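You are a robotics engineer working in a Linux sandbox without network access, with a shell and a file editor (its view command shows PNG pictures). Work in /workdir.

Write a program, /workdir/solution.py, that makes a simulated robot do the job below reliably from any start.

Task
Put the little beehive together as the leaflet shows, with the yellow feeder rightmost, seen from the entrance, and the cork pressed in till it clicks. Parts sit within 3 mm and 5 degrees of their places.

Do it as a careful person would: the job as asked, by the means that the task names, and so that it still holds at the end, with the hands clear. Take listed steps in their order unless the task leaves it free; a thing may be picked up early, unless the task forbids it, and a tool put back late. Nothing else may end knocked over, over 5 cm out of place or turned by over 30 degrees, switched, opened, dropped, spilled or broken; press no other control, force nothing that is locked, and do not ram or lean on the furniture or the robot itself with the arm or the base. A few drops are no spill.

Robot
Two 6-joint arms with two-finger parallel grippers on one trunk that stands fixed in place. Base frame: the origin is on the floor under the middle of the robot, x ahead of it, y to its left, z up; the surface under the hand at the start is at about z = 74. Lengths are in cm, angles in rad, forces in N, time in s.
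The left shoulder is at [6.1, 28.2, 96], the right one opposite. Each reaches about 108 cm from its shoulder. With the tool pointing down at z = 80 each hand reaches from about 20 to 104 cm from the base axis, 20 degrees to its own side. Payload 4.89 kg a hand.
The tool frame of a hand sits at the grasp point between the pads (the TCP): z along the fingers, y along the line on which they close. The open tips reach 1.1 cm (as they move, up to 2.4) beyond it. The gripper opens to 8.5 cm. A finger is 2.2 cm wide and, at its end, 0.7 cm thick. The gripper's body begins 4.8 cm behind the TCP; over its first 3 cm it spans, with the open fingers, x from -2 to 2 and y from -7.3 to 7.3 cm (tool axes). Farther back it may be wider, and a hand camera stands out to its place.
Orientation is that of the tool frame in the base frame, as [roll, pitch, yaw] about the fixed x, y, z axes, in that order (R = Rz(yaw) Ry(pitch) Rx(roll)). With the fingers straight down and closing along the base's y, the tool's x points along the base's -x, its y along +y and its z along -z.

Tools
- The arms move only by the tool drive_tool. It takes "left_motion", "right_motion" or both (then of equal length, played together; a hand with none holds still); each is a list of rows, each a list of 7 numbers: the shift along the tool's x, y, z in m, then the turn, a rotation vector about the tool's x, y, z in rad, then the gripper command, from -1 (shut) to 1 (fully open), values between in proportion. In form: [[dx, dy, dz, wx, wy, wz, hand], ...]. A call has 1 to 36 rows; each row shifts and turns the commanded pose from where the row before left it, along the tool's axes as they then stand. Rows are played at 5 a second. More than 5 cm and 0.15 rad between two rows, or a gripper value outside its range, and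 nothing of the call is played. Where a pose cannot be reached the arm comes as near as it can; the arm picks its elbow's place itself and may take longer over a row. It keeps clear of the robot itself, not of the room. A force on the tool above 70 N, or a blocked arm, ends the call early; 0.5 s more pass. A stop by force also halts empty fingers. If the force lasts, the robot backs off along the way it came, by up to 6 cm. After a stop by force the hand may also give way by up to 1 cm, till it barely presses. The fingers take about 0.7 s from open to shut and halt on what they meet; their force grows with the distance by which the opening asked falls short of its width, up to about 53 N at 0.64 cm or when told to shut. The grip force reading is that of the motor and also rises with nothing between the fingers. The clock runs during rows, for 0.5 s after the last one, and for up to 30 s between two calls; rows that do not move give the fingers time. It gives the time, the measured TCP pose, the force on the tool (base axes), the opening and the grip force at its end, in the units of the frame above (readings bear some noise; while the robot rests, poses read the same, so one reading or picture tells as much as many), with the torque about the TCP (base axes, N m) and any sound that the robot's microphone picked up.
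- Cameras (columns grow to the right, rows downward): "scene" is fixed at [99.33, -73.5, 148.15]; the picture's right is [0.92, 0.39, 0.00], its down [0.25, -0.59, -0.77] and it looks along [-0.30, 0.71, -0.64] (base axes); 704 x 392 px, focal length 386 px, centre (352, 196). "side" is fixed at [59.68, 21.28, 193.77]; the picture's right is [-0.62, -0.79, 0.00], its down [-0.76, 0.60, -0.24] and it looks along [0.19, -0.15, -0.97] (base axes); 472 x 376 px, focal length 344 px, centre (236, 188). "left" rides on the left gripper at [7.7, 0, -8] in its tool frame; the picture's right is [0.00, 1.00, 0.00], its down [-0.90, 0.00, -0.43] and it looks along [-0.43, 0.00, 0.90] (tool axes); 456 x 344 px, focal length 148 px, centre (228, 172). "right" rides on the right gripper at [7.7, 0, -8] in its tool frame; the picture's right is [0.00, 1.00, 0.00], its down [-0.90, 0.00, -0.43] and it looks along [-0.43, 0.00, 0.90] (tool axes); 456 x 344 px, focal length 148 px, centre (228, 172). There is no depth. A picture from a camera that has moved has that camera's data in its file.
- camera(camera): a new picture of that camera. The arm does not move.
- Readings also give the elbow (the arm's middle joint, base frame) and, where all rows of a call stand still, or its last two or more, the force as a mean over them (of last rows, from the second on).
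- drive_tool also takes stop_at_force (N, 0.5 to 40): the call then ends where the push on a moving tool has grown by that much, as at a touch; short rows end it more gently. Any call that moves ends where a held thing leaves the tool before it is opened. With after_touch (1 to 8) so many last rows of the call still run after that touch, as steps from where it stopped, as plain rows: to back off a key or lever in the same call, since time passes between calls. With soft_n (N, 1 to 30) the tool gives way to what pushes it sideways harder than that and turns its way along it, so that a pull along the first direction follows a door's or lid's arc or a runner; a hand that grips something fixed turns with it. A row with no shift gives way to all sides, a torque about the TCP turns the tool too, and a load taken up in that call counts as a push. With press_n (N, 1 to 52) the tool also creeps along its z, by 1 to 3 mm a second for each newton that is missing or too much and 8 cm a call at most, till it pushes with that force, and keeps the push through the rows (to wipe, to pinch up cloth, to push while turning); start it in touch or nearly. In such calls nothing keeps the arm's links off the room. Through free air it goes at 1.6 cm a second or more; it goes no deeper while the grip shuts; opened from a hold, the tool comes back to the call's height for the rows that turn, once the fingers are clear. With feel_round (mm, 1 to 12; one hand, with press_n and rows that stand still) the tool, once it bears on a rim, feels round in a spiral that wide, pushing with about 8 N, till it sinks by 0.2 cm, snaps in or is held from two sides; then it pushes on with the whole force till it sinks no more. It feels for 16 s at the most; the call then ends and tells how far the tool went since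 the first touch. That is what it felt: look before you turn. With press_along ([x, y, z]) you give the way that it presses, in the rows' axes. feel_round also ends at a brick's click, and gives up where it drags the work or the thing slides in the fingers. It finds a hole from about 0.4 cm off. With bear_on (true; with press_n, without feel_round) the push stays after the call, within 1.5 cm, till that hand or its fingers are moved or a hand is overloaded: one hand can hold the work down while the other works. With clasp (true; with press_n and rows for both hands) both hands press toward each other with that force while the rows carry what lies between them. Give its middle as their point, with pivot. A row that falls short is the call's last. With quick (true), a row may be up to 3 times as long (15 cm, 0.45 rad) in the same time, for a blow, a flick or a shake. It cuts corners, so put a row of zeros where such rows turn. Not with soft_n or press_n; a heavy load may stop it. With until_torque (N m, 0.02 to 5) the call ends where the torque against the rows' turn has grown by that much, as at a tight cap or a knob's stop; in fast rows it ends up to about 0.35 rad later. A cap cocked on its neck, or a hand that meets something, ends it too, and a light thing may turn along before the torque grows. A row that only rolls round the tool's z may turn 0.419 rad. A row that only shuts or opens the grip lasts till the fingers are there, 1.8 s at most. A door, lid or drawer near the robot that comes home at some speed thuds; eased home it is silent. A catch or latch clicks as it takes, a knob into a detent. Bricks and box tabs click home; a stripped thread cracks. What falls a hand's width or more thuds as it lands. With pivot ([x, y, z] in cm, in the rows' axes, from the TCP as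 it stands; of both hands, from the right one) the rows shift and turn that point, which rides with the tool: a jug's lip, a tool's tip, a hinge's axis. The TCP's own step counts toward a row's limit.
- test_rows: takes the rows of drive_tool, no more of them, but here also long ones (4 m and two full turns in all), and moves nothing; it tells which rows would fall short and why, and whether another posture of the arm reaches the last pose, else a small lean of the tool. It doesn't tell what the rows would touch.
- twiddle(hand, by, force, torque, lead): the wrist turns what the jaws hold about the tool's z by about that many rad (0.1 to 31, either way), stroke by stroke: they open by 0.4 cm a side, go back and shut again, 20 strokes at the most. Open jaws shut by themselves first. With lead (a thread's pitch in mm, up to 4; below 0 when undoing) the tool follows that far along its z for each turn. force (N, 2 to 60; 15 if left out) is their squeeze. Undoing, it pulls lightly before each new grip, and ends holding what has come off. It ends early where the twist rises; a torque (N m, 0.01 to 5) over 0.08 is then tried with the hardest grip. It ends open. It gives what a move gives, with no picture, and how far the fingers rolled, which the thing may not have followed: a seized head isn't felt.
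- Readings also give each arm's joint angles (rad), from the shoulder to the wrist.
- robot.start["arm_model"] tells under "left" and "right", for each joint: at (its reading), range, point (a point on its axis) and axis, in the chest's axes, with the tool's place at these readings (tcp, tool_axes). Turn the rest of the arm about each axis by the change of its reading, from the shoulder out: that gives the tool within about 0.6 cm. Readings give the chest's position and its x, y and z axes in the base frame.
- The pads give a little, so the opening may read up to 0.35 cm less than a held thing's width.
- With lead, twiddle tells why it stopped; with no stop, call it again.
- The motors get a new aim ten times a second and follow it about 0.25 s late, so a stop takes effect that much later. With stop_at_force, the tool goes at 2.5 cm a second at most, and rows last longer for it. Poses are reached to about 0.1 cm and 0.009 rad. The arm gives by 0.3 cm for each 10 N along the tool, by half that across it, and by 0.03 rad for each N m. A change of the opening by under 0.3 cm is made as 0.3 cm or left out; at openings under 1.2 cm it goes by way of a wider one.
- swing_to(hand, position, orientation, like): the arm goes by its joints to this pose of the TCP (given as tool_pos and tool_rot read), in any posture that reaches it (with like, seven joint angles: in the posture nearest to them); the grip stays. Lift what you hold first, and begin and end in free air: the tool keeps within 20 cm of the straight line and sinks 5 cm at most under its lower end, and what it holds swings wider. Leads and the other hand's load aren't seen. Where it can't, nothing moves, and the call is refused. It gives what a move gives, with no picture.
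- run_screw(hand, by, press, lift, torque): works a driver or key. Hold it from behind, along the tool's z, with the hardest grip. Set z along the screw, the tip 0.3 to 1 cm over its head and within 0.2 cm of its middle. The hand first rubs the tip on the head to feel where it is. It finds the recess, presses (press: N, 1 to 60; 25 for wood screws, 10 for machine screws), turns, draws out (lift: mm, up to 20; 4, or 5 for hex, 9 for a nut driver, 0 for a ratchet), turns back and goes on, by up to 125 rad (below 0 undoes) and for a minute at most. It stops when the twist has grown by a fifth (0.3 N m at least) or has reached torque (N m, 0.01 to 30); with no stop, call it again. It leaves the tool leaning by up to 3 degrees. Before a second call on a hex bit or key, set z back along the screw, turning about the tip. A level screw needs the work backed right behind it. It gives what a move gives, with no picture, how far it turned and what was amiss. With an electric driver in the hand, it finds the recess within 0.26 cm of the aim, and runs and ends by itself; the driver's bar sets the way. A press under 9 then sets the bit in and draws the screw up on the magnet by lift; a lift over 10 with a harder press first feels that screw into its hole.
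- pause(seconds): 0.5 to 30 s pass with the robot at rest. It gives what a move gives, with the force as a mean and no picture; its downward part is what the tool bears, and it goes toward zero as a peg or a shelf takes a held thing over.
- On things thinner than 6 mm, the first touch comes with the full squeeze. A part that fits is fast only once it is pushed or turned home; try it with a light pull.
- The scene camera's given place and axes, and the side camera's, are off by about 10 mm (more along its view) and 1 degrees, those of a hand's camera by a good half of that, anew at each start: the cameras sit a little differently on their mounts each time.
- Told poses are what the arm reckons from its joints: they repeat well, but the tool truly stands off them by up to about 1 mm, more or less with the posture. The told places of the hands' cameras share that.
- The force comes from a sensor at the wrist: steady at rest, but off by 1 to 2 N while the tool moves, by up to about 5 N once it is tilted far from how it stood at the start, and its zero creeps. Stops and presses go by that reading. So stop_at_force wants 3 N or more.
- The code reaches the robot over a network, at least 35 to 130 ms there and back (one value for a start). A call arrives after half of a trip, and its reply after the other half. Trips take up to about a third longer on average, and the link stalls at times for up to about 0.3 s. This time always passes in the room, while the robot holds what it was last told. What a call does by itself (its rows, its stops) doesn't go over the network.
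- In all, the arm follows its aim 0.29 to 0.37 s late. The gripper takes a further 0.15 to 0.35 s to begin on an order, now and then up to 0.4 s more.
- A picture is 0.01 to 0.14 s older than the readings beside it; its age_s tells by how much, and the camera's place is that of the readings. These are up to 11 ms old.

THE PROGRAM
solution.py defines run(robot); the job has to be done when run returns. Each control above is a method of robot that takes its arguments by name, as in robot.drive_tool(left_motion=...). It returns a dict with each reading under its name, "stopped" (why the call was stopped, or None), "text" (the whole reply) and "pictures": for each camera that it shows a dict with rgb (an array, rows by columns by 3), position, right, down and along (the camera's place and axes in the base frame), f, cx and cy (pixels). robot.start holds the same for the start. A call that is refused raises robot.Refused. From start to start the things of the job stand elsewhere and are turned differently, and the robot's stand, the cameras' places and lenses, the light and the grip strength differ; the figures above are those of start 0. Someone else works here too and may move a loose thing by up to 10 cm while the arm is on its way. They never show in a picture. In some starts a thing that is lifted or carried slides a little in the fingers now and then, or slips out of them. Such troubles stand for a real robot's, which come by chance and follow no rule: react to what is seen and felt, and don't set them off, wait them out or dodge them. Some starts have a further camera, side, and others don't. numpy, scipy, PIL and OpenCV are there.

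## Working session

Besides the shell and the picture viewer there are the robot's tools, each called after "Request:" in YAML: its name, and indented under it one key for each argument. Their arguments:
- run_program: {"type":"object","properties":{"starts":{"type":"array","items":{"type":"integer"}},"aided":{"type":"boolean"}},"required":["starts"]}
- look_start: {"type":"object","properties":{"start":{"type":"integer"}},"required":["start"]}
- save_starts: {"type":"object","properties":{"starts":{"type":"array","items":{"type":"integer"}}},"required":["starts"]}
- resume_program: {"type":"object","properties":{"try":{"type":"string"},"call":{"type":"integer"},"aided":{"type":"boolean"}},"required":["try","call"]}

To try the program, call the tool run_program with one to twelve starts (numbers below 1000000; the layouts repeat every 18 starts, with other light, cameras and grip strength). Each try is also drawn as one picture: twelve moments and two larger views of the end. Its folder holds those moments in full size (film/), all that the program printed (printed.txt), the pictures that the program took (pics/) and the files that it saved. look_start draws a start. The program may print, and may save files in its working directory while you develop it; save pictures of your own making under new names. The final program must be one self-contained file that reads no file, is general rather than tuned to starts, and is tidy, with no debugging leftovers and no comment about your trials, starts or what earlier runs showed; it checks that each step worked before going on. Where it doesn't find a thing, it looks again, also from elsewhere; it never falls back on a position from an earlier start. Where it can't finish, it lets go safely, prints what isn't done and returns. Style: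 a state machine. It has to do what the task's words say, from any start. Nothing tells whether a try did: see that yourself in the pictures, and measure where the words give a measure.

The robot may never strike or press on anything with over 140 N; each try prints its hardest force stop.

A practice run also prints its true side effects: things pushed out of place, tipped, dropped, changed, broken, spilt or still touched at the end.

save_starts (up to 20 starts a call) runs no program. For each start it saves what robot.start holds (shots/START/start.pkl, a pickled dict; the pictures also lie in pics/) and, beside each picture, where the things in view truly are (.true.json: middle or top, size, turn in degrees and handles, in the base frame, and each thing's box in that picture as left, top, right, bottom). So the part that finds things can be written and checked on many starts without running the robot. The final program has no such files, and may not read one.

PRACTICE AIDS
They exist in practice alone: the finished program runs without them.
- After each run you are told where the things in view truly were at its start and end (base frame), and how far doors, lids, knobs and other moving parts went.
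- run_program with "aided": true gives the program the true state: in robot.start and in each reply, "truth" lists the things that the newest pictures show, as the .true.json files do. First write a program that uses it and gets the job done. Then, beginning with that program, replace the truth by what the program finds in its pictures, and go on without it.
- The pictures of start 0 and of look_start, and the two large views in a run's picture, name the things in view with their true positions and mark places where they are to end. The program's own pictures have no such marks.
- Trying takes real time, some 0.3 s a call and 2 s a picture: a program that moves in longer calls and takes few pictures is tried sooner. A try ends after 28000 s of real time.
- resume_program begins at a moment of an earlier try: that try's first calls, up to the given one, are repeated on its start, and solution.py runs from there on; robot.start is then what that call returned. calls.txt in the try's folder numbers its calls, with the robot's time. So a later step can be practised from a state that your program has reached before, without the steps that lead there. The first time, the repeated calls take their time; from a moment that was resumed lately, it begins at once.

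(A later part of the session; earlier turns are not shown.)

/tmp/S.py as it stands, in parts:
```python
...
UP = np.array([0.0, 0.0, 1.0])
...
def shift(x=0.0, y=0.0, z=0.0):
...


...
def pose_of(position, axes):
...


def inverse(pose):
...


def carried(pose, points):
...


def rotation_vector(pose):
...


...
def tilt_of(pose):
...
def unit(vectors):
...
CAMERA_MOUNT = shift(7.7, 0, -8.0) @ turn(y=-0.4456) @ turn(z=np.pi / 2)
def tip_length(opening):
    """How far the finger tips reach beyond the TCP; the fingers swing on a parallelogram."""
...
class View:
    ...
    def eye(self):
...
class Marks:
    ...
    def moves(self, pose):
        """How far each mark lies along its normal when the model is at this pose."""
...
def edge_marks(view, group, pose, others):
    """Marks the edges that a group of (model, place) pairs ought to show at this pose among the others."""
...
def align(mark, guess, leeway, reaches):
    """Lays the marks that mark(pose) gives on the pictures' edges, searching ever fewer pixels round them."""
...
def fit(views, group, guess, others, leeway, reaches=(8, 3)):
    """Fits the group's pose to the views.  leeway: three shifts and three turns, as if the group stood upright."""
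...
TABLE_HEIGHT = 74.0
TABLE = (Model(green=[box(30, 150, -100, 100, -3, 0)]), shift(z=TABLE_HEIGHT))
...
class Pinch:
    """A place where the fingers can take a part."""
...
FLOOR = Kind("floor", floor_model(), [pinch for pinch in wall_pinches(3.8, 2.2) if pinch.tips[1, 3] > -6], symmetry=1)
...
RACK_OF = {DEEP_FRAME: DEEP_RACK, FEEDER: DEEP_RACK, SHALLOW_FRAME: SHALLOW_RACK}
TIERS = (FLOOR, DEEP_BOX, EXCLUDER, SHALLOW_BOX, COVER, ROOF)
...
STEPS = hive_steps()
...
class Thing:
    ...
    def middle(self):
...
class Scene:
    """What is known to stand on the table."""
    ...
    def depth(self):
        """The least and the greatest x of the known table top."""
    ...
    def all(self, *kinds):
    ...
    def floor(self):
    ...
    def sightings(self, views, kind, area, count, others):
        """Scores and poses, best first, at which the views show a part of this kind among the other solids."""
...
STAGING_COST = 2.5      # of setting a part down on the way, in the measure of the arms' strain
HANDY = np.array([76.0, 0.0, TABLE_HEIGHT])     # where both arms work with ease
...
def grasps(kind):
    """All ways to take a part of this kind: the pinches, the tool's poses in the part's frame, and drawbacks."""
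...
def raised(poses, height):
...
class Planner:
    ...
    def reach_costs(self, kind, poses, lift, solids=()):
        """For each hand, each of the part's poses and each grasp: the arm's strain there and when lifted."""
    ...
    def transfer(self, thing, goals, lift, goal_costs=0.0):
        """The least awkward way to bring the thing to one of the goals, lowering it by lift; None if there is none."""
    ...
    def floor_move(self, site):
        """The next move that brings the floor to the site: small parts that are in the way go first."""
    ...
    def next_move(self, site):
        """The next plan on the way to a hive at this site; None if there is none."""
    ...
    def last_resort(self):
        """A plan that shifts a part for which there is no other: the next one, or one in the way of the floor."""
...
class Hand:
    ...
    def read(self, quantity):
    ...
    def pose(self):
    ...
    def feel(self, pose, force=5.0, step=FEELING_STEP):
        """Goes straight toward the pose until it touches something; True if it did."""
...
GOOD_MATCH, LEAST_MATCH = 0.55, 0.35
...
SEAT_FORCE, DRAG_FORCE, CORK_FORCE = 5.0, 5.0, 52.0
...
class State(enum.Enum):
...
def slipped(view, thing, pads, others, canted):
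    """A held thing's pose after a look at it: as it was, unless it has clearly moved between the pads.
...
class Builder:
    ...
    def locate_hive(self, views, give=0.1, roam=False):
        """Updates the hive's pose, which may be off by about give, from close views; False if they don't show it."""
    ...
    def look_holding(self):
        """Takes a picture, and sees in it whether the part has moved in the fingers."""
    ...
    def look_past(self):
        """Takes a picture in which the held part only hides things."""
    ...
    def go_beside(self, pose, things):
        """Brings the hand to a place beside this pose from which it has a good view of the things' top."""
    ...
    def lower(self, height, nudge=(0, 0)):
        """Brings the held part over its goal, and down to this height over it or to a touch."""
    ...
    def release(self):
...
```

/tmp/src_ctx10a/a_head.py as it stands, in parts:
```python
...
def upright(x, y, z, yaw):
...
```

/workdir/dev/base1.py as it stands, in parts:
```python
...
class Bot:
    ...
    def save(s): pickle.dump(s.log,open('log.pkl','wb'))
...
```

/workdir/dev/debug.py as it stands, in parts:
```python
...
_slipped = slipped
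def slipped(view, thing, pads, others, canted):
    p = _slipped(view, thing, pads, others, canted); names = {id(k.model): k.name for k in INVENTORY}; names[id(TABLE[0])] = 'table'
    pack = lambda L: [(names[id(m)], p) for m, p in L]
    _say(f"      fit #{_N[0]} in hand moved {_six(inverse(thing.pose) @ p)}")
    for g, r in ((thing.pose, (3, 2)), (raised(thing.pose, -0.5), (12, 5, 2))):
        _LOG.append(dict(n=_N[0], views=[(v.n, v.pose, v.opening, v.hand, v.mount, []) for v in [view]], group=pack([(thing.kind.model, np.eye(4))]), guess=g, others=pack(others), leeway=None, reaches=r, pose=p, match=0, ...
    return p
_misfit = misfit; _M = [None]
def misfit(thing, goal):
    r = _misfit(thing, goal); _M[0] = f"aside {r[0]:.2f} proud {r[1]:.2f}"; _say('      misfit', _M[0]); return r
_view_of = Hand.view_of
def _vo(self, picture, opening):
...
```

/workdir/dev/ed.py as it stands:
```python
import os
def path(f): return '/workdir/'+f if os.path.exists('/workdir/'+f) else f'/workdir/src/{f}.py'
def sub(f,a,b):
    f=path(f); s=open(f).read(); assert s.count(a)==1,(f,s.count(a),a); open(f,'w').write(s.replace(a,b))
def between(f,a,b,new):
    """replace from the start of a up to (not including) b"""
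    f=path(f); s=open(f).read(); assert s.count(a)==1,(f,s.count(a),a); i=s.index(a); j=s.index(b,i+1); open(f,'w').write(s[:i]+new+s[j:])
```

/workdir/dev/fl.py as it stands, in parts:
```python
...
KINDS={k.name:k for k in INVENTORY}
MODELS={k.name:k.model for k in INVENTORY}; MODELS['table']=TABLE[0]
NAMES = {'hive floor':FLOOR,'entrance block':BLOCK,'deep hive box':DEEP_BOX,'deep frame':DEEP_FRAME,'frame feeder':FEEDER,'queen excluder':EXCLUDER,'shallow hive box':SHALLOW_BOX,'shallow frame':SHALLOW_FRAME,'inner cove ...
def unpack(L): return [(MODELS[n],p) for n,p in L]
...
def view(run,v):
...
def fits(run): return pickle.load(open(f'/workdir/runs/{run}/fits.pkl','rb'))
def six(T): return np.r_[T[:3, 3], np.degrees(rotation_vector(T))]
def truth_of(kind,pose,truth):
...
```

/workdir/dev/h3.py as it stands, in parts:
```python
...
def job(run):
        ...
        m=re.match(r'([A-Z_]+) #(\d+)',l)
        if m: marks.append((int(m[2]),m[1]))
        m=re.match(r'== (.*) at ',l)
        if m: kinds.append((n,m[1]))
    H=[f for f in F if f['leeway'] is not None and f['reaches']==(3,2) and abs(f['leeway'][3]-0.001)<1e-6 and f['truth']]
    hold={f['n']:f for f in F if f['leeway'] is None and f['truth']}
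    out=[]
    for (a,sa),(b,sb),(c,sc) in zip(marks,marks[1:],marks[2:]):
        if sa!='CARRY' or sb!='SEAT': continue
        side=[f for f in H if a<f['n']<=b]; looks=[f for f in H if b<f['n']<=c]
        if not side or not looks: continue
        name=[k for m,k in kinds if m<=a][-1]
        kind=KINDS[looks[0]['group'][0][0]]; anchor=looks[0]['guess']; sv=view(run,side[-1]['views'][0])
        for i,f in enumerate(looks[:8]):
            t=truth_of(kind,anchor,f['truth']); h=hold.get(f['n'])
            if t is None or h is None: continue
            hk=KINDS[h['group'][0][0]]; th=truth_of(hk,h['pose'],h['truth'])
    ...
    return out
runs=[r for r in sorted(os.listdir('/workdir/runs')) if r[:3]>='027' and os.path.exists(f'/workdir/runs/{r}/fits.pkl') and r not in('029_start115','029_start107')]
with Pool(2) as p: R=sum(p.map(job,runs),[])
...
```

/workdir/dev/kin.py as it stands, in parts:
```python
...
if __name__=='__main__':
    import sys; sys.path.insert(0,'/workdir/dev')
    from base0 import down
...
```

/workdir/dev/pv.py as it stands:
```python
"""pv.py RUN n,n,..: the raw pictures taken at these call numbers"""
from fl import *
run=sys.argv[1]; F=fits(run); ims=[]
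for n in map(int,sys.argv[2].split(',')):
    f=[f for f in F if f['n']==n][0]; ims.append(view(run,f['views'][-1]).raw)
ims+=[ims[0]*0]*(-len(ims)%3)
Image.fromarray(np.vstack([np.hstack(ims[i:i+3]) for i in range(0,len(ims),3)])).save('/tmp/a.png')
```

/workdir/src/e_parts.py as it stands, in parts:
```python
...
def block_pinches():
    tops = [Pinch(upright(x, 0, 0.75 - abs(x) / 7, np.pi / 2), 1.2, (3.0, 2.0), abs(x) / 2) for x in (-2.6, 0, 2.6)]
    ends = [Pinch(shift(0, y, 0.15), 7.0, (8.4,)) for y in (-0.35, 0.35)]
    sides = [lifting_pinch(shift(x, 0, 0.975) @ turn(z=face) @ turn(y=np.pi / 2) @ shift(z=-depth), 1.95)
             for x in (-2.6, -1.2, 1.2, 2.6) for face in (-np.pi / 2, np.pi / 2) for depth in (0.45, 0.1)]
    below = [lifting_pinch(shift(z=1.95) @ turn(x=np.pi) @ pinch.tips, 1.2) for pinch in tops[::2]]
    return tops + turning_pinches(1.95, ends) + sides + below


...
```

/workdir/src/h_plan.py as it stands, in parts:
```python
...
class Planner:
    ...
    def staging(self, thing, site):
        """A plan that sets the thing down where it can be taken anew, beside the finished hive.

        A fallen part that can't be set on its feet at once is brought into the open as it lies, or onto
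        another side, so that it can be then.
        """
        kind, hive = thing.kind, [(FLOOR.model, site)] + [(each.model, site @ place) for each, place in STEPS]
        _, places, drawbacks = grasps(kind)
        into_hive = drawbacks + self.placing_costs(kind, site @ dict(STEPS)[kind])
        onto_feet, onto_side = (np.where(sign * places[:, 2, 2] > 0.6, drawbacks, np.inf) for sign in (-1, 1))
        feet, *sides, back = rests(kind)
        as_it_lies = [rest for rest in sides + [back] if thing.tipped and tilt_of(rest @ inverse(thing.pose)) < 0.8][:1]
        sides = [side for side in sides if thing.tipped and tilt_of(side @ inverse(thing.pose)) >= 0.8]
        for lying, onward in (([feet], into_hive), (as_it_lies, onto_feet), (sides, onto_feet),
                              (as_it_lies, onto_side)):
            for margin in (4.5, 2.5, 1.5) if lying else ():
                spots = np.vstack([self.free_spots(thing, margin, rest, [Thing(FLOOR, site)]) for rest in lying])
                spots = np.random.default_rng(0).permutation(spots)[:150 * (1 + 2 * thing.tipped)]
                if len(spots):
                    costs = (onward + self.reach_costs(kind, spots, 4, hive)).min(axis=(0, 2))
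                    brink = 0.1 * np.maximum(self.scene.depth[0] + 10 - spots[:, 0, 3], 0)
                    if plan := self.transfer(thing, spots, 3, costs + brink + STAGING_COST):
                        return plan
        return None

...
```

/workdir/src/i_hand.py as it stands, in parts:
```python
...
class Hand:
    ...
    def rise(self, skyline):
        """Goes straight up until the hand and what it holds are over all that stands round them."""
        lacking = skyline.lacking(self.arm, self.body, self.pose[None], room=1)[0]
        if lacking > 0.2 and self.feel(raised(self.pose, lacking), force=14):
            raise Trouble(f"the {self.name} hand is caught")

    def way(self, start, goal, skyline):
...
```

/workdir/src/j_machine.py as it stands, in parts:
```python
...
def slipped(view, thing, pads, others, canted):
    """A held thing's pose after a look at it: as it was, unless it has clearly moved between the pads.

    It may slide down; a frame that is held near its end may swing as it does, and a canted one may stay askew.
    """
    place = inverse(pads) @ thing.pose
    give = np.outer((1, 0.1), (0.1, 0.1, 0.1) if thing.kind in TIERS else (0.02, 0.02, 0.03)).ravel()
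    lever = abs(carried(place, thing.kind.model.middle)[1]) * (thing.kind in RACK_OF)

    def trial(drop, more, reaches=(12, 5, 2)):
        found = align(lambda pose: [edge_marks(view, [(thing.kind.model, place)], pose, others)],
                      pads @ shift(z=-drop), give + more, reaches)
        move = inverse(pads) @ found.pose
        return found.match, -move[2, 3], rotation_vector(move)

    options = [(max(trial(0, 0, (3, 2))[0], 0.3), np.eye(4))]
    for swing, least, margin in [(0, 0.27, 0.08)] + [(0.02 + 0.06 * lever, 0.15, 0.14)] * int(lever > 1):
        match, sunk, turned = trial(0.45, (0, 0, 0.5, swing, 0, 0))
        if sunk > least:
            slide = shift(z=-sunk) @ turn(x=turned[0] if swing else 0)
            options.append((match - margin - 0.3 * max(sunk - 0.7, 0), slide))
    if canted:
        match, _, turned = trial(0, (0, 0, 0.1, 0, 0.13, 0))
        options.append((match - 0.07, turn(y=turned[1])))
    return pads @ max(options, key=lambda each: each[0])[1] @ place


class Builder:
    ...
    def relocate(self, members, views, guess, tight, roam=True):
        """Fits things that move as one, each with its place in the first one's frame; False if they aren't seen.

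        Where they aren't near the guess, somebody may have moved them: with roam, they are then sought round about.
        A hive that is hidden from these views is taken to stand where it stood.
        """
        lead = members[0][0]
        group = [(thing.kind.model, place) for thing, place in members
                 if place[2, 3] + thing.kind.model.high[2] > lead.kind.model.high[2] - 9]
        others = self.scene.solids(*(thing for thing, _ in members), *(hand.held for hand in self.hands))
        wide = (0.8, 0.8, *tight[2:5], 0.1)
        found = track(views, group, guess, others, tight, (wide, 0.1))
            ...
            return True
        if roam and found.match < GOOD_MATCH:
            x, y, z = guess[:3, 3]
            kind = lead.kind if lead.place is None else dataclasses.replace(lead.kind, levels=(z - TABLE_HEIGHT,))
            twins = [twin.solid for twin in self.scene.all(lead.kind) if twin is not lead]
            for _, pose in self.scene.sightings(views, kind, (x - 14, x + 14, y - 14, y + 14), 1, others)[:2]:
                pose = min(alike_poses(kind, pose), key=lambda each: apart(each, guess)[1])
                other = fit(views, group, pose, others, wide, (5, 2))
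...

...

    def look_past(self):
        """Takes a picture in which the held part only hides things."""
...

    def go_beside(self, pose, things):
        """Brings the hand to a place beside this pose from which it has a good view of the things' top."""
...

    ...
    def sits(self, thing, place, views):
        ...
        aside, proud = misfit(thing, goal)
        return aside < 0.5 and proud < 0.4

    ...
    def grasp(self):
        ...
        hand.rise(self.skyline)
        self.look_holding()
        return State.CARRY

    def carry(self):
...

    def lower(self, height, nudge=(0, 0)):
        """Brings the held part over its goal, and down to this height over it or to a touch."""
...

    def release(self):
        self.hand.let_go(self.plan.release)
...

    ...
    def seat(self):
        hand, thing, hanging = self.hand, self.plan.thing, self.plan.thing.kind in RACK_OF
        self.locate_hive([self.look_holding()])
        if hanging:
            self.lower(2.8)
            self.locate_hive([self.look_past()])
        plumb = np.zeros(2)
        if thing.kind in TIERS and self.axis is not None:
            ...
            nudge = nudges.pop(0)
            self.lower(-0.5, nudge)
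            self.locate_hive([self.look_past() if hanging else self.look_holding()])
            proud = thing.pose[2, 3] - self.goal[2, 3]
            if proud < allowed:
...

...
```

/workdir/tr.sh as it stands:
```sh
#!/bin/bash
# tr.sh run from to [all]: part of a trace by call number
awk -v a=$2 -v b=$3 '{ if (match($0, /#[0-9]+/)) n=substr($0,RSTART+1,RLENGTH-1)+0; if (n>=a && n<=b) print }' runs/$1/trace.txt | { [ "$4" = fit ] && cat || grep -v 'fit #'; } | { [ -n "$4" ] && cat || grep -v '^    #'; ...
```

```bash
cd /workdir && cat > dev/h4.py <<'E'
import re,glob,collections,numpy as np
D=collections.defaultdict(list)
for f in glob.glob('/workdir/runs/02[7-9]*/trace.txt'):
    for l in open(f):
        m=re.match(r'  CHECKED (.*) m .*aside ([\d.]+) proud ([-\d.]+)',l)
        if m: D[m[1]].append((float(m[2]),float(m[3])))
for k,v in D.items():
    v=np.array(v); print(k,len(v),'aside',np.sort(v[:,0])[-4:],'proud',np.median(v[:,1]),np.sort(v[:,1])[-5:])
E
python3 dev/h4.py; sed -e "s/sb!='SEAT'/sb!='PRESS'/" -e "s/r\[:3\]>='027'/r[:3]>='025'/" dev/h3.py > dev/h3b.py; cd dev; export OMP_NUM_THREADS=1 OPENBLAS_NUM_THREADS=1; python3 h3b.py
```

```text
entrance block 33 aside [0.11 0.12 0.13 0.13] proud 0.01 [0.02 0.02 0.03 0.03 0.03]
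deep box 31 aside [0.1  0.11 0.13 0.14] proud 0.05 [0.09 0.09 0.09 0.12 0.15]
deep frame 92 aside [0.16 0.16 0.27 0.4 ] proud -0.01 [0.03 0.04 0.06 0.06 0.25]
feeder 28 aside [0.15 0.15 0.15 0.18] proud 0.025 [0.08 0.09 0.09 0.1  0.11]
queen excluder 28 aside [0.18 0.18 0.18 0.21] proud 0.035 [0.07 0.08 0.09 0.16 0.38]
shallow box 29 aside [0.16 0.22 0.32 0.36] proud 0.04 [0.1  0.1  0.11 0.14 0.22]
shallow frame 109 aside [0.21 0.25 0.27 0.35] proud 0.02 [0.09 0.11 0.12 0.13 0.13]
inner cover 25 aside [0.17 0.2  0.25 0.32] proud 0.04 [0.09 0.09 0.12 0.14 0.18]
cork 24 aside [20.43 22.26 24.29 35.93] proud -24.655 [-24.6  -24.59 -24.57 -24.57 -24.55]
roof 23 aside [0.16 0.19 0.2  0.23] proud 0.05 [0.08 0.1  0.11 0.12 0.14]
cork            first n 24 rms [0.09 0.09 0.09 0.09] p90 [0.11 0.13 0.13 0.12] max [0.16 0.15 0.15 0.15] yaw [47.44 47.45 47.45 47.45]
```

```bash
cd /workdir && grep -H "CHECKED" runs/02[7-9]*/trace.txt | grep -v cork | awk '{for(i=1;i<=NF;i++){if($i=="aside")a=$(i+1); if($i=="proud")p=$(i+1)}; if(a>0.26||p>0.16) print}' | sed -e 's/runs.//' -e 's/.trace.txt: *CHECKED//' | cut -c1-150
```

```text
027_start86 shallow box m 0.57 0.68 aside 0.32 proud -0.02 OK err [0.02 0.26 0.07] yaw 0.2 tilt 0.1/0
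027_start89 shallow box m 0.34 0.66 aside 0.36 proud 0.09 OK err [ 0.08  0.36 -0.04] yaw 0.4 tilt 0.0/0
027_start89 shallow frame m 0.59 0.81 aside 0.35 proud 0.06 OK err [ 0.14 -0.03  0.02] yaw -0.5 tilt 0.1/0
028_start100 inner cover m 0.67 0.67 aside 0.32 proud -0.01 OK err [-0.18  0.23  0.07] yaw 0.4 tilt 0.0/0
028_start101 shallow frame m 0.70 0.73 aside 0.27 proud 0.05 OK err [ 0.23 -0.25  0.11] yaw 0.4 tilt 0.0/0
029_start107 shallow box m 0.44 0.57 aside 0.01 proud 0.22 OK err [ 0.03  0.13 -0.2 ] yaw 0.8 tilt 0.0/2
029_start108 inner cover m 0.70 0.70 aside 0.08 proud 0.18 OK err [-0.11 -0.21 -0.06] yaw 0.5 tilt 0.0/0
029_start111 deep frame m 0.55 0.80 aside 0.40 proud 0.25 OK err [-0.04 -0.01  0.14] yaw 0.1 tilt 0.1/0
029_start114 queen excluder m 0.69 0.69 aside 0.21 proud 0.38 OK err [ 0.   -0.09 -0.17] yaw -0.0 tilt 0.0/1
029_start116 deep frame m 0.43 0.65 aside 0.27 proud -0.10 OK err [ 0.02 -0.07  0.24] yaw -0.4 tilt 0.4/0
```

```bash
cd /workdir && cat > dev/h5.py <<'E'
"""swing of held tiers"""
from fl import *
import re
from multiprocessing import Pool
def job(run):
    F=[f for f in fits(run) if f['leeway'] is None and f['reaches']==(3,2) and f['truth'] and KINDS[f['group'][0][0]] in TIERS]; out=[]
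    for f in F:
        kind=KINDS[f['group'][0][0]]; t=truth_of(kind,f['guess'],f['truth'])
        if t is None: continue
        v=view(run,f['views'][0]); tool=v.pose@inverse(CAMERA_MOUNT@v.mount)
        across=tool[:3,1]; up=unit(UP-across*across[2])
        pads=pose_of((tool@shift(z=tip_length(v.opening)-0.7))[:3,3],[across,np.cross(up,across),up])
        place=inverse(pads)@f['guess']; others=unpack(f['others']); give=np.outer((1,0.1),(0.1,0.1,0.1)).ravel()
        def trial(drop,more,reaches=(12,5,2)):
            found=align(lambda pose:[edge_marks(v,[(kind.model,place)],pose,others)],pads@shift(z=-drop),give+more,reaches)
            move=inverse(pads)@found.pose
            return np.r_[found.match,-move[2,3],np.degrees(rotation_vector(move))]
        out.append((run,f['n'],kind.name,t['tilt'],(carried(f['guess'],kind.model.middle)-t['centre'])[2],trial(0,0,(3,2)),trial(0.45,(0,0,0.5,0,0,0)),trial(0.45,(0,0,0.5,0.08,0,0))))
    return out
runs=[r for r in sorted(os.listdir('/workdir/runs')) if r[:3]>='026' and os.path.exists(f'/workdir/runs/{r}/fits.pkl') and r not in('029_start115','029_start107','026_start72')]
with Pool(2) as p: R=sum(p.map(job,runs),[])
pickle.dump(R,open('/tmp/h5.pkl','wb')); print(len(R))
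seen=collections.Counter() if 0 else {}
for run,n,name,tilt,dz,a,b,c in R:
    gain=c[0]-max(a[0],0.3,b[0]-0.08 if b[1]>0.27 else 0)
    if tilt>2 or gain>0.1 and abs(c[2])>1:
        seen[run,name]=seen.get((run,name),0)+1
        if seen[run,name]<4: print(run[:3],run[9:],n,name,'tilt',tilt,f'dz {dz:.2f} stay {a[0]:.2f} slide {b[0]:.2f} {b[1]:.2f} swing {c[0]:.2f} sunk {c[1]:.2f} deg {c[2]:.1f} gain {gain:.2f}')
E
cd dev; export OMP_NUM_THREADS=1 OPENBLAS_NUM_THREADS=1; time python3 h5.py
```

```text
659
027 92 341 inner cover tilt 5 dz 0.55 stay 0.34 slide 0.47 -0.39 swing 0.67 sunk 0.20 deg 4.4 gain 0.33
027 92 343 inner cover tilt 5 dz 0.60 stay 0.33 slide 0.47 0.02 swing 0.65 sunk 0.09 deg 4.5 gain 0.32
029 106 118 deep box tilt 4 dz 0.12 stay 0.72 slide 0.72 0.03 swing 0.72 sunk 0.02 deg -0.1 gain -0.00
029 109 276 queen excluder tilt 17 dz 0.09 stay 0.73 slide 0.73 -0.02 swing 0.73 sunk -0.02 deg 0.0 gain -0.00
029 112 290 shallow box tilt 4 dz 0.99 stay 0.18 slide 0.41 0.73 swing 0.60 sunk 0.98 deg 4.8 gain 0.28
029 112 293 shallow box tilt 5 dz 0.24 stay 0.30 slide 0.36 0.09 swing 0.59 sunk 0.33 deg 4.8 gain 0.29
029 112 297 shallow box tilt 5 dz 0.27 stay 0.21 slide 0.30 0.25 swing 0.58 sunk 0.25 deg 4.7 gain 0.28
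029 116 104 deep box tilt 14 dz -0.01 stay 0.64 slide 0.71 -0.04 swing 0.71 sunk -0.04 deg -0.4 gain 0.07
real	1m6.710s
user	1m57.088s
sys	0m5.025s
```

```bash
cd /workdir && cat > /tmp/e1.py <<'E'
import sys; sys.path.insert(0,'/workdir/dev')
from ed import *
between('j_machine','def slipped(','    def trial(','''def slipped(view, thing, pads, others, canted):
    """A held thing's pose after a look at it: as it was, unless it has clearly moved between the pads.

    It may slide down; a tier, or a frame that is held near its end, may swing as it does, and a
    canted frame may stay askew.
    """
    place, tier = inverse(pads) @ thing.pose, thing.kind in TIERS
    give = np.outer((1, 0.1), (0.1, 0.1, 0.1) if tier else (0.02, 0.02, 0.03)).ravel()
    lever = abs(carried(place, thing.kind.model.middle)[1]) if thing.kind in RACK_OF else float(tier)

''')
sub('j_machine','[(0.02 + 0.06 * lever, 0.15, 0.14)] * int(lever > 1):','[(0.02 + 0.06 * lever, 0.15 * (not tier), 0.14)] * int(lever >= 1):')
between('j_machine','    def look_past(self):','    def go_beside(','')
sub('j_machine','return aside < 0.5 and proud < 0.4','return aside < 0.5 and proud < 0.3')
between('j_machine','    def lower(self, height','    def release(','''    def lower(self, nudge=(0, 0)):
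        """Brings the held part over its goal, and down to a touch."""
        hand = self.hand
        aim = self.goal @ shift(*nudge) @ inverse(hand.hold)
        hand.feel(raised(aim, hand.pose[2, 3] - aim[2, 3]), SEAT_FORCE)
        if hand.pose[2, 3] < aim[2, 3] + 1.3 or not hand.feel(raised(aim, 1.0), SEAT_FORCE):
            hand.feel(raised(aim, -0.5), SEAT_FORCE, step=0.2)

''')
sub('j_machine','''        self.locate_hive([self.look_holding()])
        if hanging:
            self.lower(2.8)
            self.locate_hive([self.look_past()])
        plumb''','''        self.look_holding()
        plumb''')
sub('j_machine','''            self.lower(-0.5, nudge)
            self.locate_hive([self.look_past() if hanging else self.look_holding()])
''','''            self.lower(nudge)
            if not hanging:
                self.look_holding()
''')
sub('j_machine','''force=14)
            self.locate_hive([self.look_holding()])
''','''force=14)
            self.look_holding()
''')
sub('j_machine','''        self.look_holding()
        self.lower(-0.5)
        if misfit''','''        self.look_holding()
        self.lower()
        if misfit''')
sub('j_machine','''        self.locate_hive([self.look_holding()])
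        self.lower(-0.5)
''','''        self.look_holding()
        self.lower()
''')
E
python3 /tmp/e1.py; ./tr.sh 029_start115 62 74 fit | grep -v "^ #"; cat dev/s1.py | head -40; python3 dev/pv.py 029_start115 56,68,70
```

```text
 fit #64 n1 match 0.35 3 moved [ 0.14 -0.13 -0.19 -0.19 -0.76 -0.33]
 fit #64 n1 match 0.61 12 moved [-0.22 0.3 -0.39 -0.31 -2.1 -0.46]
 locate deep box True err [-0.21 0.45 0.37] yaw -0.2 tilt 1.5/0
CHOOSE #64 real 444
INSPECT #64 real 444
 fit #72 n3 match 0.01 3 moved [-0.04 0.06 -0.02 0. -0. 1.55]
 fit #72 n3 match 0.03 12 moved [ 0.65 0.6 -0.03 0. 0. -0.57]
 hive [ 83.95 6.51 74.05 -0.05 -0.01 -90.54] err [7.45 5.73 0.05] yaw -3.5 tilt 0.0/0
 TROUBLE IndexError('list index out of range')
RECOVER #72 real 455
CHOOSE #72 real 455
== deep box at [ 94.21 40.49 74.37 -1.17 -1.13 -75.24] left lean 10 cant 0 pinch [8.2 0. 8.7] w1.2 open 3.0/3.0 cost 0.2 -> hive [ 83.95 6.51 77.3 -0.05 -0.01 -90.54] att
APPROACH #72 real 456
"""s1.py run index [stations]: pictures of a search, with the truth of the sought kind"""
from fl import *
def searches(run): return pickle.load(open(f'/workdir/runs/{run}/search.pkl','rb'))
def scene_of(s):
    sc=Scene(); sc.things=[Thing(KINDS[n],p) for n,p in s['things']]; return sc
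if __name__=='__main__':
    rows=[]
    for a in sys.argv[1:]:
        run,i,st=a.split(':'); s=searches(run)[int(i)]; st=int(st)
        vs=[view(run,v) for v in s['views'][3*st:3*st+3]]
        rows.append(np.hstack([v.raw[:250,48:408] for v in vs]))
    Image.fromarray(np.vstack(rows)).save('/tmp/a.png')Traceback (most recent call last):
  File "/workdir/dev/pv.py", line 5, in <module>
    f=[f for f in F if f['n']==n][0]; ims.append(view(run,f['views'][-1]).raw)
      ~~~~~~~~~~~~~~~~~~~~~~~~~~~^^^
IndexError: list index out of range
```

```bash
cd /workdir && cat > dev/t51.py <<'E'
from fl import *
run='029_start115'
f=[f for f in fits(run) if f['n']==72][0]
views=[view(run,v) for v in f['views']]
Image.fromarray(np.hstack([v.raw for v in views])).save('/tmp/a.png')
others=unpack(f['others']); guess=f['guess']; x,y,z=guess[:3,3]
sc=Scene(); sc.things=[Thing(KINDS[n],p) for n,p in f['others'] if n!='table']
print([(t.kind.name,t.middle.round(0)) for t in sc.things if np.linalg.norm(t.middle[:2]-guess[:2,3])<25])
kind=dataclasses.replace(FLOOR,levels=(z-TABLE_HEIGHT,))
for o in (others,[TABLE]):
    for s,p in sc.sightings(views,kind,(x-14,x+14,y-14,y+14),1,o)[:2]:
        print(len(o),round(s,2),six(p), fit(views,unpack(f['group']),p,others,(0.8,0.8,0.1,0.001,0.001,0.1),(5,2)).match)
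print([(t['name'],t['centre'],t['yaw']) for t in f['truth'] if t['name'] in('hive floor','cork bung')])
E
cd dev; python3 t51.py
```

```text
[('roof', array([ 74., -14.,  77.])), ('shallow box', array([ 95., -12.,  78.])), ('queen excluder', array([74., 26., 76.])), ('inner cover', array([105.,  19.,  76.])), ('cork', array([68., -3., 75.]))]
1 1.36 [ 76.47   0.98  74.07  -0.02   0.26 -87.06] 0.8239214846928177
1 1.24 [76.48  0.98 74.07  0.23  0.02 92.95] 0.6589334525162397
[('hive floor', [75.0, 0.8, 75.9], -87.0), ('cork bung', [65.3, -3.8, 75.1], 172.0)]
```

View /tmp/a.png

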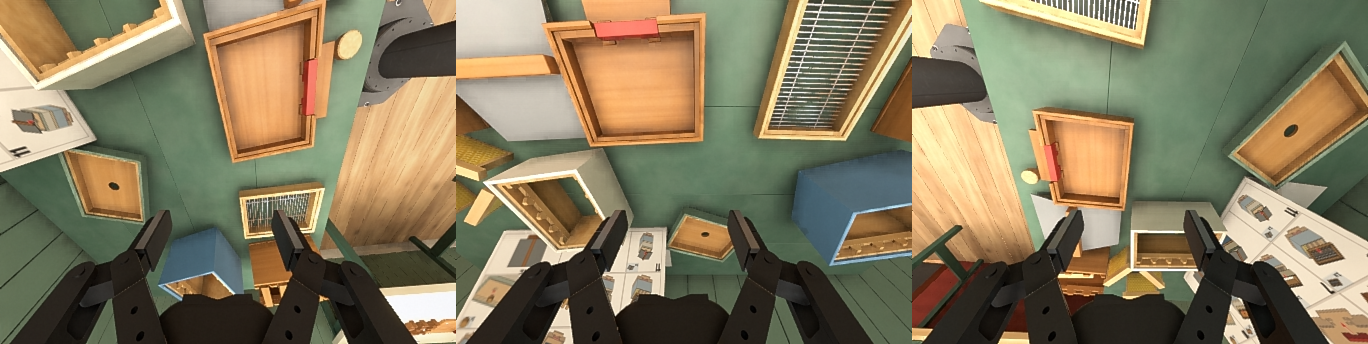

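```bash
cd /workdir && cat > /tmp/e2.py <<'E'
import sys; sys.path.insert(0,'/workdir/dev')
from ed import *
sub('j_machine','''        if roam and found.match < GOOD_MATCH:
            x, y, z = guess[:3, 3]
            kind = lead.kind if lead.place is None else dataclasses.replace(lead.kind, levels=(z - TABLE_HEIGHT,))
            twins = [twin.solid for twin in self.scene.all(lead.kind) if twin is not lead]
            for _, pose in self.scene.sightings(views, kind, (x - 14, x + 14, y - 14, y + 14), 1, others)[:2]:
''','''        if roam and found.match < GOOD_MATCH and not lead.tipped:
            (x, y, z), kind, fixed = guess[:3, 3], lead.kind, others
            if lead.place is not None:      # a hive that was pushed has pushed its neighbours too
                kind, fixed = dataclasses.replace(kind, levels=(z - TABLE_HEIGHT,)), [TABLE]
            twins = [twin.solid for twin in self.scene.all(lead.kind) if twin is not lead]
            for _, pose in self.scene.sightings(views, kind, (x - 14, x + 14, y - 14, y + 14), 1, fixed)[:2]:
''')
sub('e_parts','''    tops = [Pinch(upright(x, 0, 0.75 - abs(x) / 7, np.pi / 2), 1.2, (3.0, 2.0), abs(x) / 2) for x in (-2.6, 0, 2.6)]
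''','''    tops = [Pinch(upright(x, 0, height, np.pi / 2), 1.2, (3.0, 2.0), abs(x) / 2 + more)
            for x, height, more in ((-2.6, 0.38, 0), (2.6, 0.38, 0), (0, 0.75, 0), (-2.6, 0.8, 0.4), (2.6, 0.8, 0.4))]
''')
sub('e_parts','for pinch in tops[::2]]','for pinch in tops[:2]]')
sub('h_plan','''                    costs = (onward + self.reach_costs(kind, spots, 4, hive)).min(axis=(0, 2))
                    brink = 0.1 * np.maximum(self.scene.depth[0] + 10 - spots[:, 0, 3], 0)
                    if plan := self.transfer(thing, spots, 3, costs + brink + STAGING_COST):
''','''                    costs = (onward + self.reach_costs(kind, spots, 4, beside)).min(axis=(0, 2))
                    brink = 0.1 * np.maximum(self.scene.depth[0] + 10 - spots[:, 0, 3], 0)
                    stale = self.staleness(carried_by(spots, kind.model.middle))
                    if plan := self.transfer(thing, spots, 3, costs + brink + stale + STAGING_COST):
''')
E
grep -n "def carried" -A6 src/a_head.py; cat dev/t50.py; cat dev/p1.py
```

```text
59:def carried(pose, points):
60-    return points @ pose[:3, :3].T + pose[:3, 3]
61-
62-
63-def rotation_vector(pose):
64-    return Rotation.from_matrix(pose[:3, :3]).as_rotvec()
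65-
from t49 import *
run='029_start105'
sc=scene_of(run); sc.things=sc.things[:18]; st=pickle.load(open(f'/workdir/shots/105/start.pkl','rb')); pl=Planner([Arm(st,h) for h in HANDS],sc)
sc.floor.pose=upright(80,0,74,-np.pi/2); sc.floor.place=np.eye(4); th=sc.all(BLOCK)[0]
P,G,D=grasps(BLOCK)
for v in ([95.79,31.96,74.88,51.48,-99.04,-89.99],[96.32,-0.9,74.59,17.26,-118.94,-119.56]):
    th.pose=shift(*v[:3])@turn(*np.radians(v[3:])); print(th.middle,th.pose[:3,0],th.pose[:3,2])
    solids=sc.solids(th); c0,ways=pl.takings(th); c1,_=pl.takings(th,solids)
    for s in (0,1):
        for n in range(len(P)):
            if P[n].width==7 and np.isfinite(c0[s,0,n]):
                tool=th.pose@ways[s,n]
                print('  ',s,n,'%.1f %.1f'%(c0[s,0,n],c1[s,0,n]),'toolz in part',G[n][:3,2],[(t.kind.name,round(float(c),2)) for t in sc.things if (c:=clearance((gripper(8.4),tool),t.solid))<0.3],'table %.2f'%clearance((gripper(8.4),tool),TABLE))
    for m in (4.5,2.5,1.5): print(m,len(pl.free_spots(th,m)))
"""rehearse all layouts from recorded surveys"""
from fl import *
import re,time,multiprocessing as mp
def scene_of(run):
    sc=Scene()
    for l in open(f'/workdir/runs/{run}/trace.txt'):
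        if l.startswith('== '): break
        m=re.match(r'(?:   |  FOUND )([a-z ]+) \[([^\]]*)\]',l)
        if m and m[1] in KINDS:
            p=np.array(m[2].split(),float); sc.things.append(Thing(KINDS[m[1]],shift(*p[:3])@turn(*np.radians(p[3:]))))
    sc.outline_surface(); return sc
def work(run):
    n=int(run[9:]); sc=scene_of(run); st=pickle.load(open(f'/workdir/shots/{n%18}/start.pkl','rb'))
    pl=Planner([Arm(st,h) for h in HANDS],sc); t0=time.time(); site=pl.site()
    return f'{run} L{n%18} things {len(sc.things)} moved {apart(site,sc.floor.pose)[0]:.0f} cost {pl.rehearse(site):.0f} t{time.time()-t0:.0f}'
if __name__=='__main__':
    runs=[f'026_start{n}' for n in range(72,84)]+[f'013_start{n}' for n in range(48,54)]
    with mp.Pool(2) as P:
        for r in P.imap(work,runs): print(r,flush=True)
```

```bash
cd /workdir && python3 - <<'E'
s=open('/tmp/e2.py').read()
s=s.replace("self.reach_costs(kind, spots, 4, beside)","self.reach_costs(kind, spots, 4, solids)").replace("self.staleness(carried_by(spots, kind.model.middle))","self.staleness((spots @ shift(*kind.model.middle))[:, :3, 3])")
s+='''
sub('h_plan',"""        kind, hive = thing.kind, [(FLOOR.model, site)] + [(each.model, site @ place) for each, place in STEPS]
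        _, places, drawbacks = grasps(kind)
""","""        kind, (_, places, drawbacks) = thing.kind, grasps(thing.kind)
        solids = [(each.model, site @ place) for each, place in [(FLOOR, np.eye(4))] + STEPS if each in TIERS]
        solids += self.scene.solids(thing, *self.scene.hive) if thing.tipped else []
""")
sub('h_plan',"""        self.dragged = []       # places from which a part had to be dragged
""","""        self.awkward = []       # places from which a part couldn't be set on its feet
""")
sub('h_plan',"""    def placing_costs(self""","""    def staleness(self, middles):
        \\"\\"\\"What it costs to leave a part at each of these places, for having proved awkward.\\"\\"\\"
        return sum(5.0 * (np.linalg.norm(middles - place, axis=-1) < 5) for place in self.awkward)

    def placing_costs(self""")
sub('h_plan',"""                    stale = sum(np.linalg.norm(moved.middle - place) < 4 for place in self.dragged)
                    moves.append((bumps - gap + 0.1 * length + 0.2 * np.linalg.norm(moved.middle - HANDY) + 5 * stale
                                  + (0 if on_hive else min(self.access(moved, solids), 16)), move))
""","""                    cost = bumps - gap + 0.1 * length + 0.2 * np.linalg.norm(moved.middle - HANDY)
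                    access = 0 if on_hive else min(self.access(moved, solids), 16)
                    moves.append((cost + access + self.staleness(moved.middle), move))
""")
sub('h_plan',"""        if floor.place is None:
            return self.floor_move(site)
""","""        if floor.place is None:
            return self.floor_move(site)
""")
sub('h_plan',"plan = planner.next_move(site) if len(scene.hive) <= len(STEPS) else None\\n            if plan is None:","plan = len(scene.hive) <= len(STEPS) and (planner.next_move(site) or planner.last_resort())\\n            if not plan:")
sub('j_machine',"        self.planner.dragged.append(thing.middle)\\n","")
sub('j_machine',"""        return State.DRAG if self.plan.dragging else State.GRASP
""","""        if self.plan.dragging or tilt_of(self.goal) > TIPPED:
            self.planner.awkward.append(thing.middle)
        return State.DRAG if self.plan.dragging else State.GRASP
""")
sub('f_search',"return tilt_of(self.pose) > 0.35","return tilt_of(self.pose) > TIPPED")
sub('f_search',"LEAST_EXTENT = 150      # pixels of edges\\n","LEAST_EXTENT = 150      # pixels of edges\\nTIPPED = 0.35           # the tilt from which a part counts as fallen over\\n")
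'''
open('/tmp/e2.py','w').write(s)
E
python3 /tmp/e2.py && sed -n 1,58p src/g_arm.py; cat dev/p2.py dev/t49.py
```

```text
# ------------------------------------------------------------------------------- arms and routes

LEAST_SLACK = 0.4       # of the arm's full stretch that stays unused
MOST_ROLL = 2.93        # of the last joint
LINK_RADIUS = 5.5


class Arm:
    """Works out how one arm stands for poses of its tool."""

    def __init__(self, start, hand):
        told = start["arm_model"][hand]
        chest = pose_of(start["chest position"], start["chest axes"])
        tool = chest @ pose_of(told["tcp"], told["tool_axes"])
        axes = np.array(told["axis"]) @ chest[:3, :3].T
        self.base, shoulder, _, elbow, forearm_end, knuckle, flange = carried(chest, np.array(told["point"]))
        wrist = knuckle + axes[5] * ((flange - knuckle) @ axes[5])
        across = axes[1] * np.sign(np.cross(wrist - self.base, axes[1])[2])
        self.wrist = carried(inverse(tool), wrist)
        self.offset, self.forearm_offset = across @ (wrist - self.base), across @ (forearm_end - self.base)
        self.upper_arm = np.linalg.norm(np.cross(across, elbow - shoulder))
        self.forearm = np.linalg.norm(np.cross(across, forearm_end - elbow))
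        link = unit(np.cross(across, tool[:3, 2]))
        self.link = link @ (knuckle - wrist)
        self.roll_sign = np.sign(axes[6] @ tool[:3, 2])
        self.roll_zero = told["at"][6] + self.roll_sign * np.arctan2(link @ tool[:3, 1], link @ tool[:3, 0])

    def postures(self, poses):
        """For an array of poses: the unused stretch, the last joint's angle and points along the links."""
        wrist = poses[..., :3, :3] @ self.wrist + poses[..., :3, 3]
        x, y, _ = np.moveaxis(wrist - self.base, -1, 0)
        heading = np.arctan2(y, x) - np.arcsin(np.clip(self.offset / np.hypot(x, y), -1, 1))
        ahead = np.stack([np.cos(heading), np.sin(heading), 0 * heading], axis=-1)
        across = np.cross(UP, ahead)
        link = unit(np.cross(across, poses[..., :3, 2]))
        roll = wrapped(self.roll_zero - self.roll_sign * np.arctan2((link * poses[..., :3, 1]).sum(axis=-1),
                                                                    (link * poses[..., :3, 0]).sum(axis=-1)))
        knuckle = wrist + self.link * link
        out, rise = ((knuckle - self.base) * ahead).sum(axis=-1), knuckle[..., 2] - self.base[2]
        span = np.hypot(out, rise)
        lift = np.arctan2(rise, out) + np.arccos(np.clip(
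            (self.upper_arm ** 2 + span ** 2 - self.forearm ** 2) / (2 * self.upper_arm * span), -1, 1))[...]
        elbow = self.base + self.forearm_offset * across + self.upper_arm * (
            np.cos(lift)[..., None] * ahead + np.sin(lift)[..., None] * UP)
        end = knuckle + (self.forearm_offset - self.offset) * across
        links = [knuckle + share * (end - knuckle) for share in (0, 0.65, 1.3)] + [wrist, wrist + 5 * poses[..., :3, 2]]
        links += [end + share * (elbow - end) for share in (0, 0.2, 0.4)]
        return self.upper_arm + self.forearm - span, roll, np.stack(links, axis=-2)

    def strain(self, poses, solids=()):
        """How awkward the poses are for the arm; infinite where it can't take them among the solids."""
        slack, roll, links = self.postures(poses)
        for model, pose in solids:
            if pose[2, 3] + model.high[2] + LINK_RADIUS > links[..., 2].min():
                outside = np.abs(carried(inverse(pose), links) - model.middle) - (model.high - model.middle)
                slack = slack * (np.linalg.norm(np.maximum(outside, 0), axis=-1).min(axis=-1) > LINK_RADIUS)
"""why this site"""
from p1 import *
run=sys.argv[1]; n=int(run[9:]); sc=scene_of(run)
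sc.things=sc.things[:18]
for k in (n,n%18):
    st=pickle.load(open(f'/workdir/shots/{k}/start.pkl','rb')); print(k,st['chest position'],np.round(st['chest axes'][0],3),Arm(st,'left').base)
st=pickle.load(open(f'/workdir/shots/{n}/start.pkl','rb'))
pl=Planner([Arm(st,h) for h in HANDS],sc)
R=Planner.rehearse; N=Planner.next_move; L=[]
def r(self,site):
    L.clear(); t=time.time(); c=R(self,site); print(six(site)[[0,1,5]],round(c),round(time.time()-t),' '.join(L),flush=True); return c
def nm(self,site):
    p=N(self,site); L.append('NONE' if p is None else f"{p.thing.kind.name[:9].replace(' ','_')}{'' if p.place is not None else '>'+str(p.goal[:2,3].round().astype(int).tolist())}:{p.cost:.1f}"); return p
Planner.rehearse=r; Planner.next_move=nm
pl.site()
from p1 import *
def why(pl,th):
    sc=pl.scene; solids=sc.solids(th); P,G,D=grasps(th.kind)
    c0,ways=pl.takings(th); c1,_=pl.takings(th,solids)
    ok=[(s,n) for s in (0,1) for n in range(len(P)) if np.isfinite(c1[s,0,n])]
    room=[(s,n) for s,n in ok if finger_room(P[n],th.pose@ways[s,n],th.solid,solids)[0]]
    print('   reach',np.isfinite(c0).sum(),'links',len(ok),'room',len(room),[(int(s),P[n].width,round(float(c1[s,0,n]),1),int(np.degrees(tilt_of(th.pose@ways[s,n]@turn(y=np.pi))))) for s,n in room[:8]])
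    for s,n in sorted(ok,key=lambda e:c1[e[0],0,e[1]])[:6]:
        tool=th.pose@ways[s,n]; o=P[n].openings[-1]
        print('     ',s,P[n].tips[:3,3],P[n].width,'cost %.1f'%c1[s,0,n],'lean',int(np.degrees(tilt_of(tool@turn(y=np.pi)))),'slack %.1f'%pl.arms[s].postures(tool[None])[0][0],[(t.kind.name,round(float(c),2)) for t in sc.things if (c:=clearance((gripper(o),tool),t.solid))<0.3],'table %.2f'%clearance((gripper(o),tool),TABLE))
    return room
if __name__=='__main__':
  for run in ('029_start113','028_start95'):
    sc=scene_of(run); sc.things=sc.things[:18]; st=pickle.load(open(f'/workdir/shots/113/start.pkl','rb')); pl=Planner([Arm(st,h) for h in HANDS],sc)
    th=sc.all(BLOCK)[0]; print(run,six(th.pose)); sc.floor.pose=upright(74,-10,74,np.pi); sc.all(CORK)[0].pose=shift(94,-42,74); sc.floor.place=np.eye(4)
    why(pl,th); print(pl.next_move(sc.floor.pose), pl.dragging(th))
```

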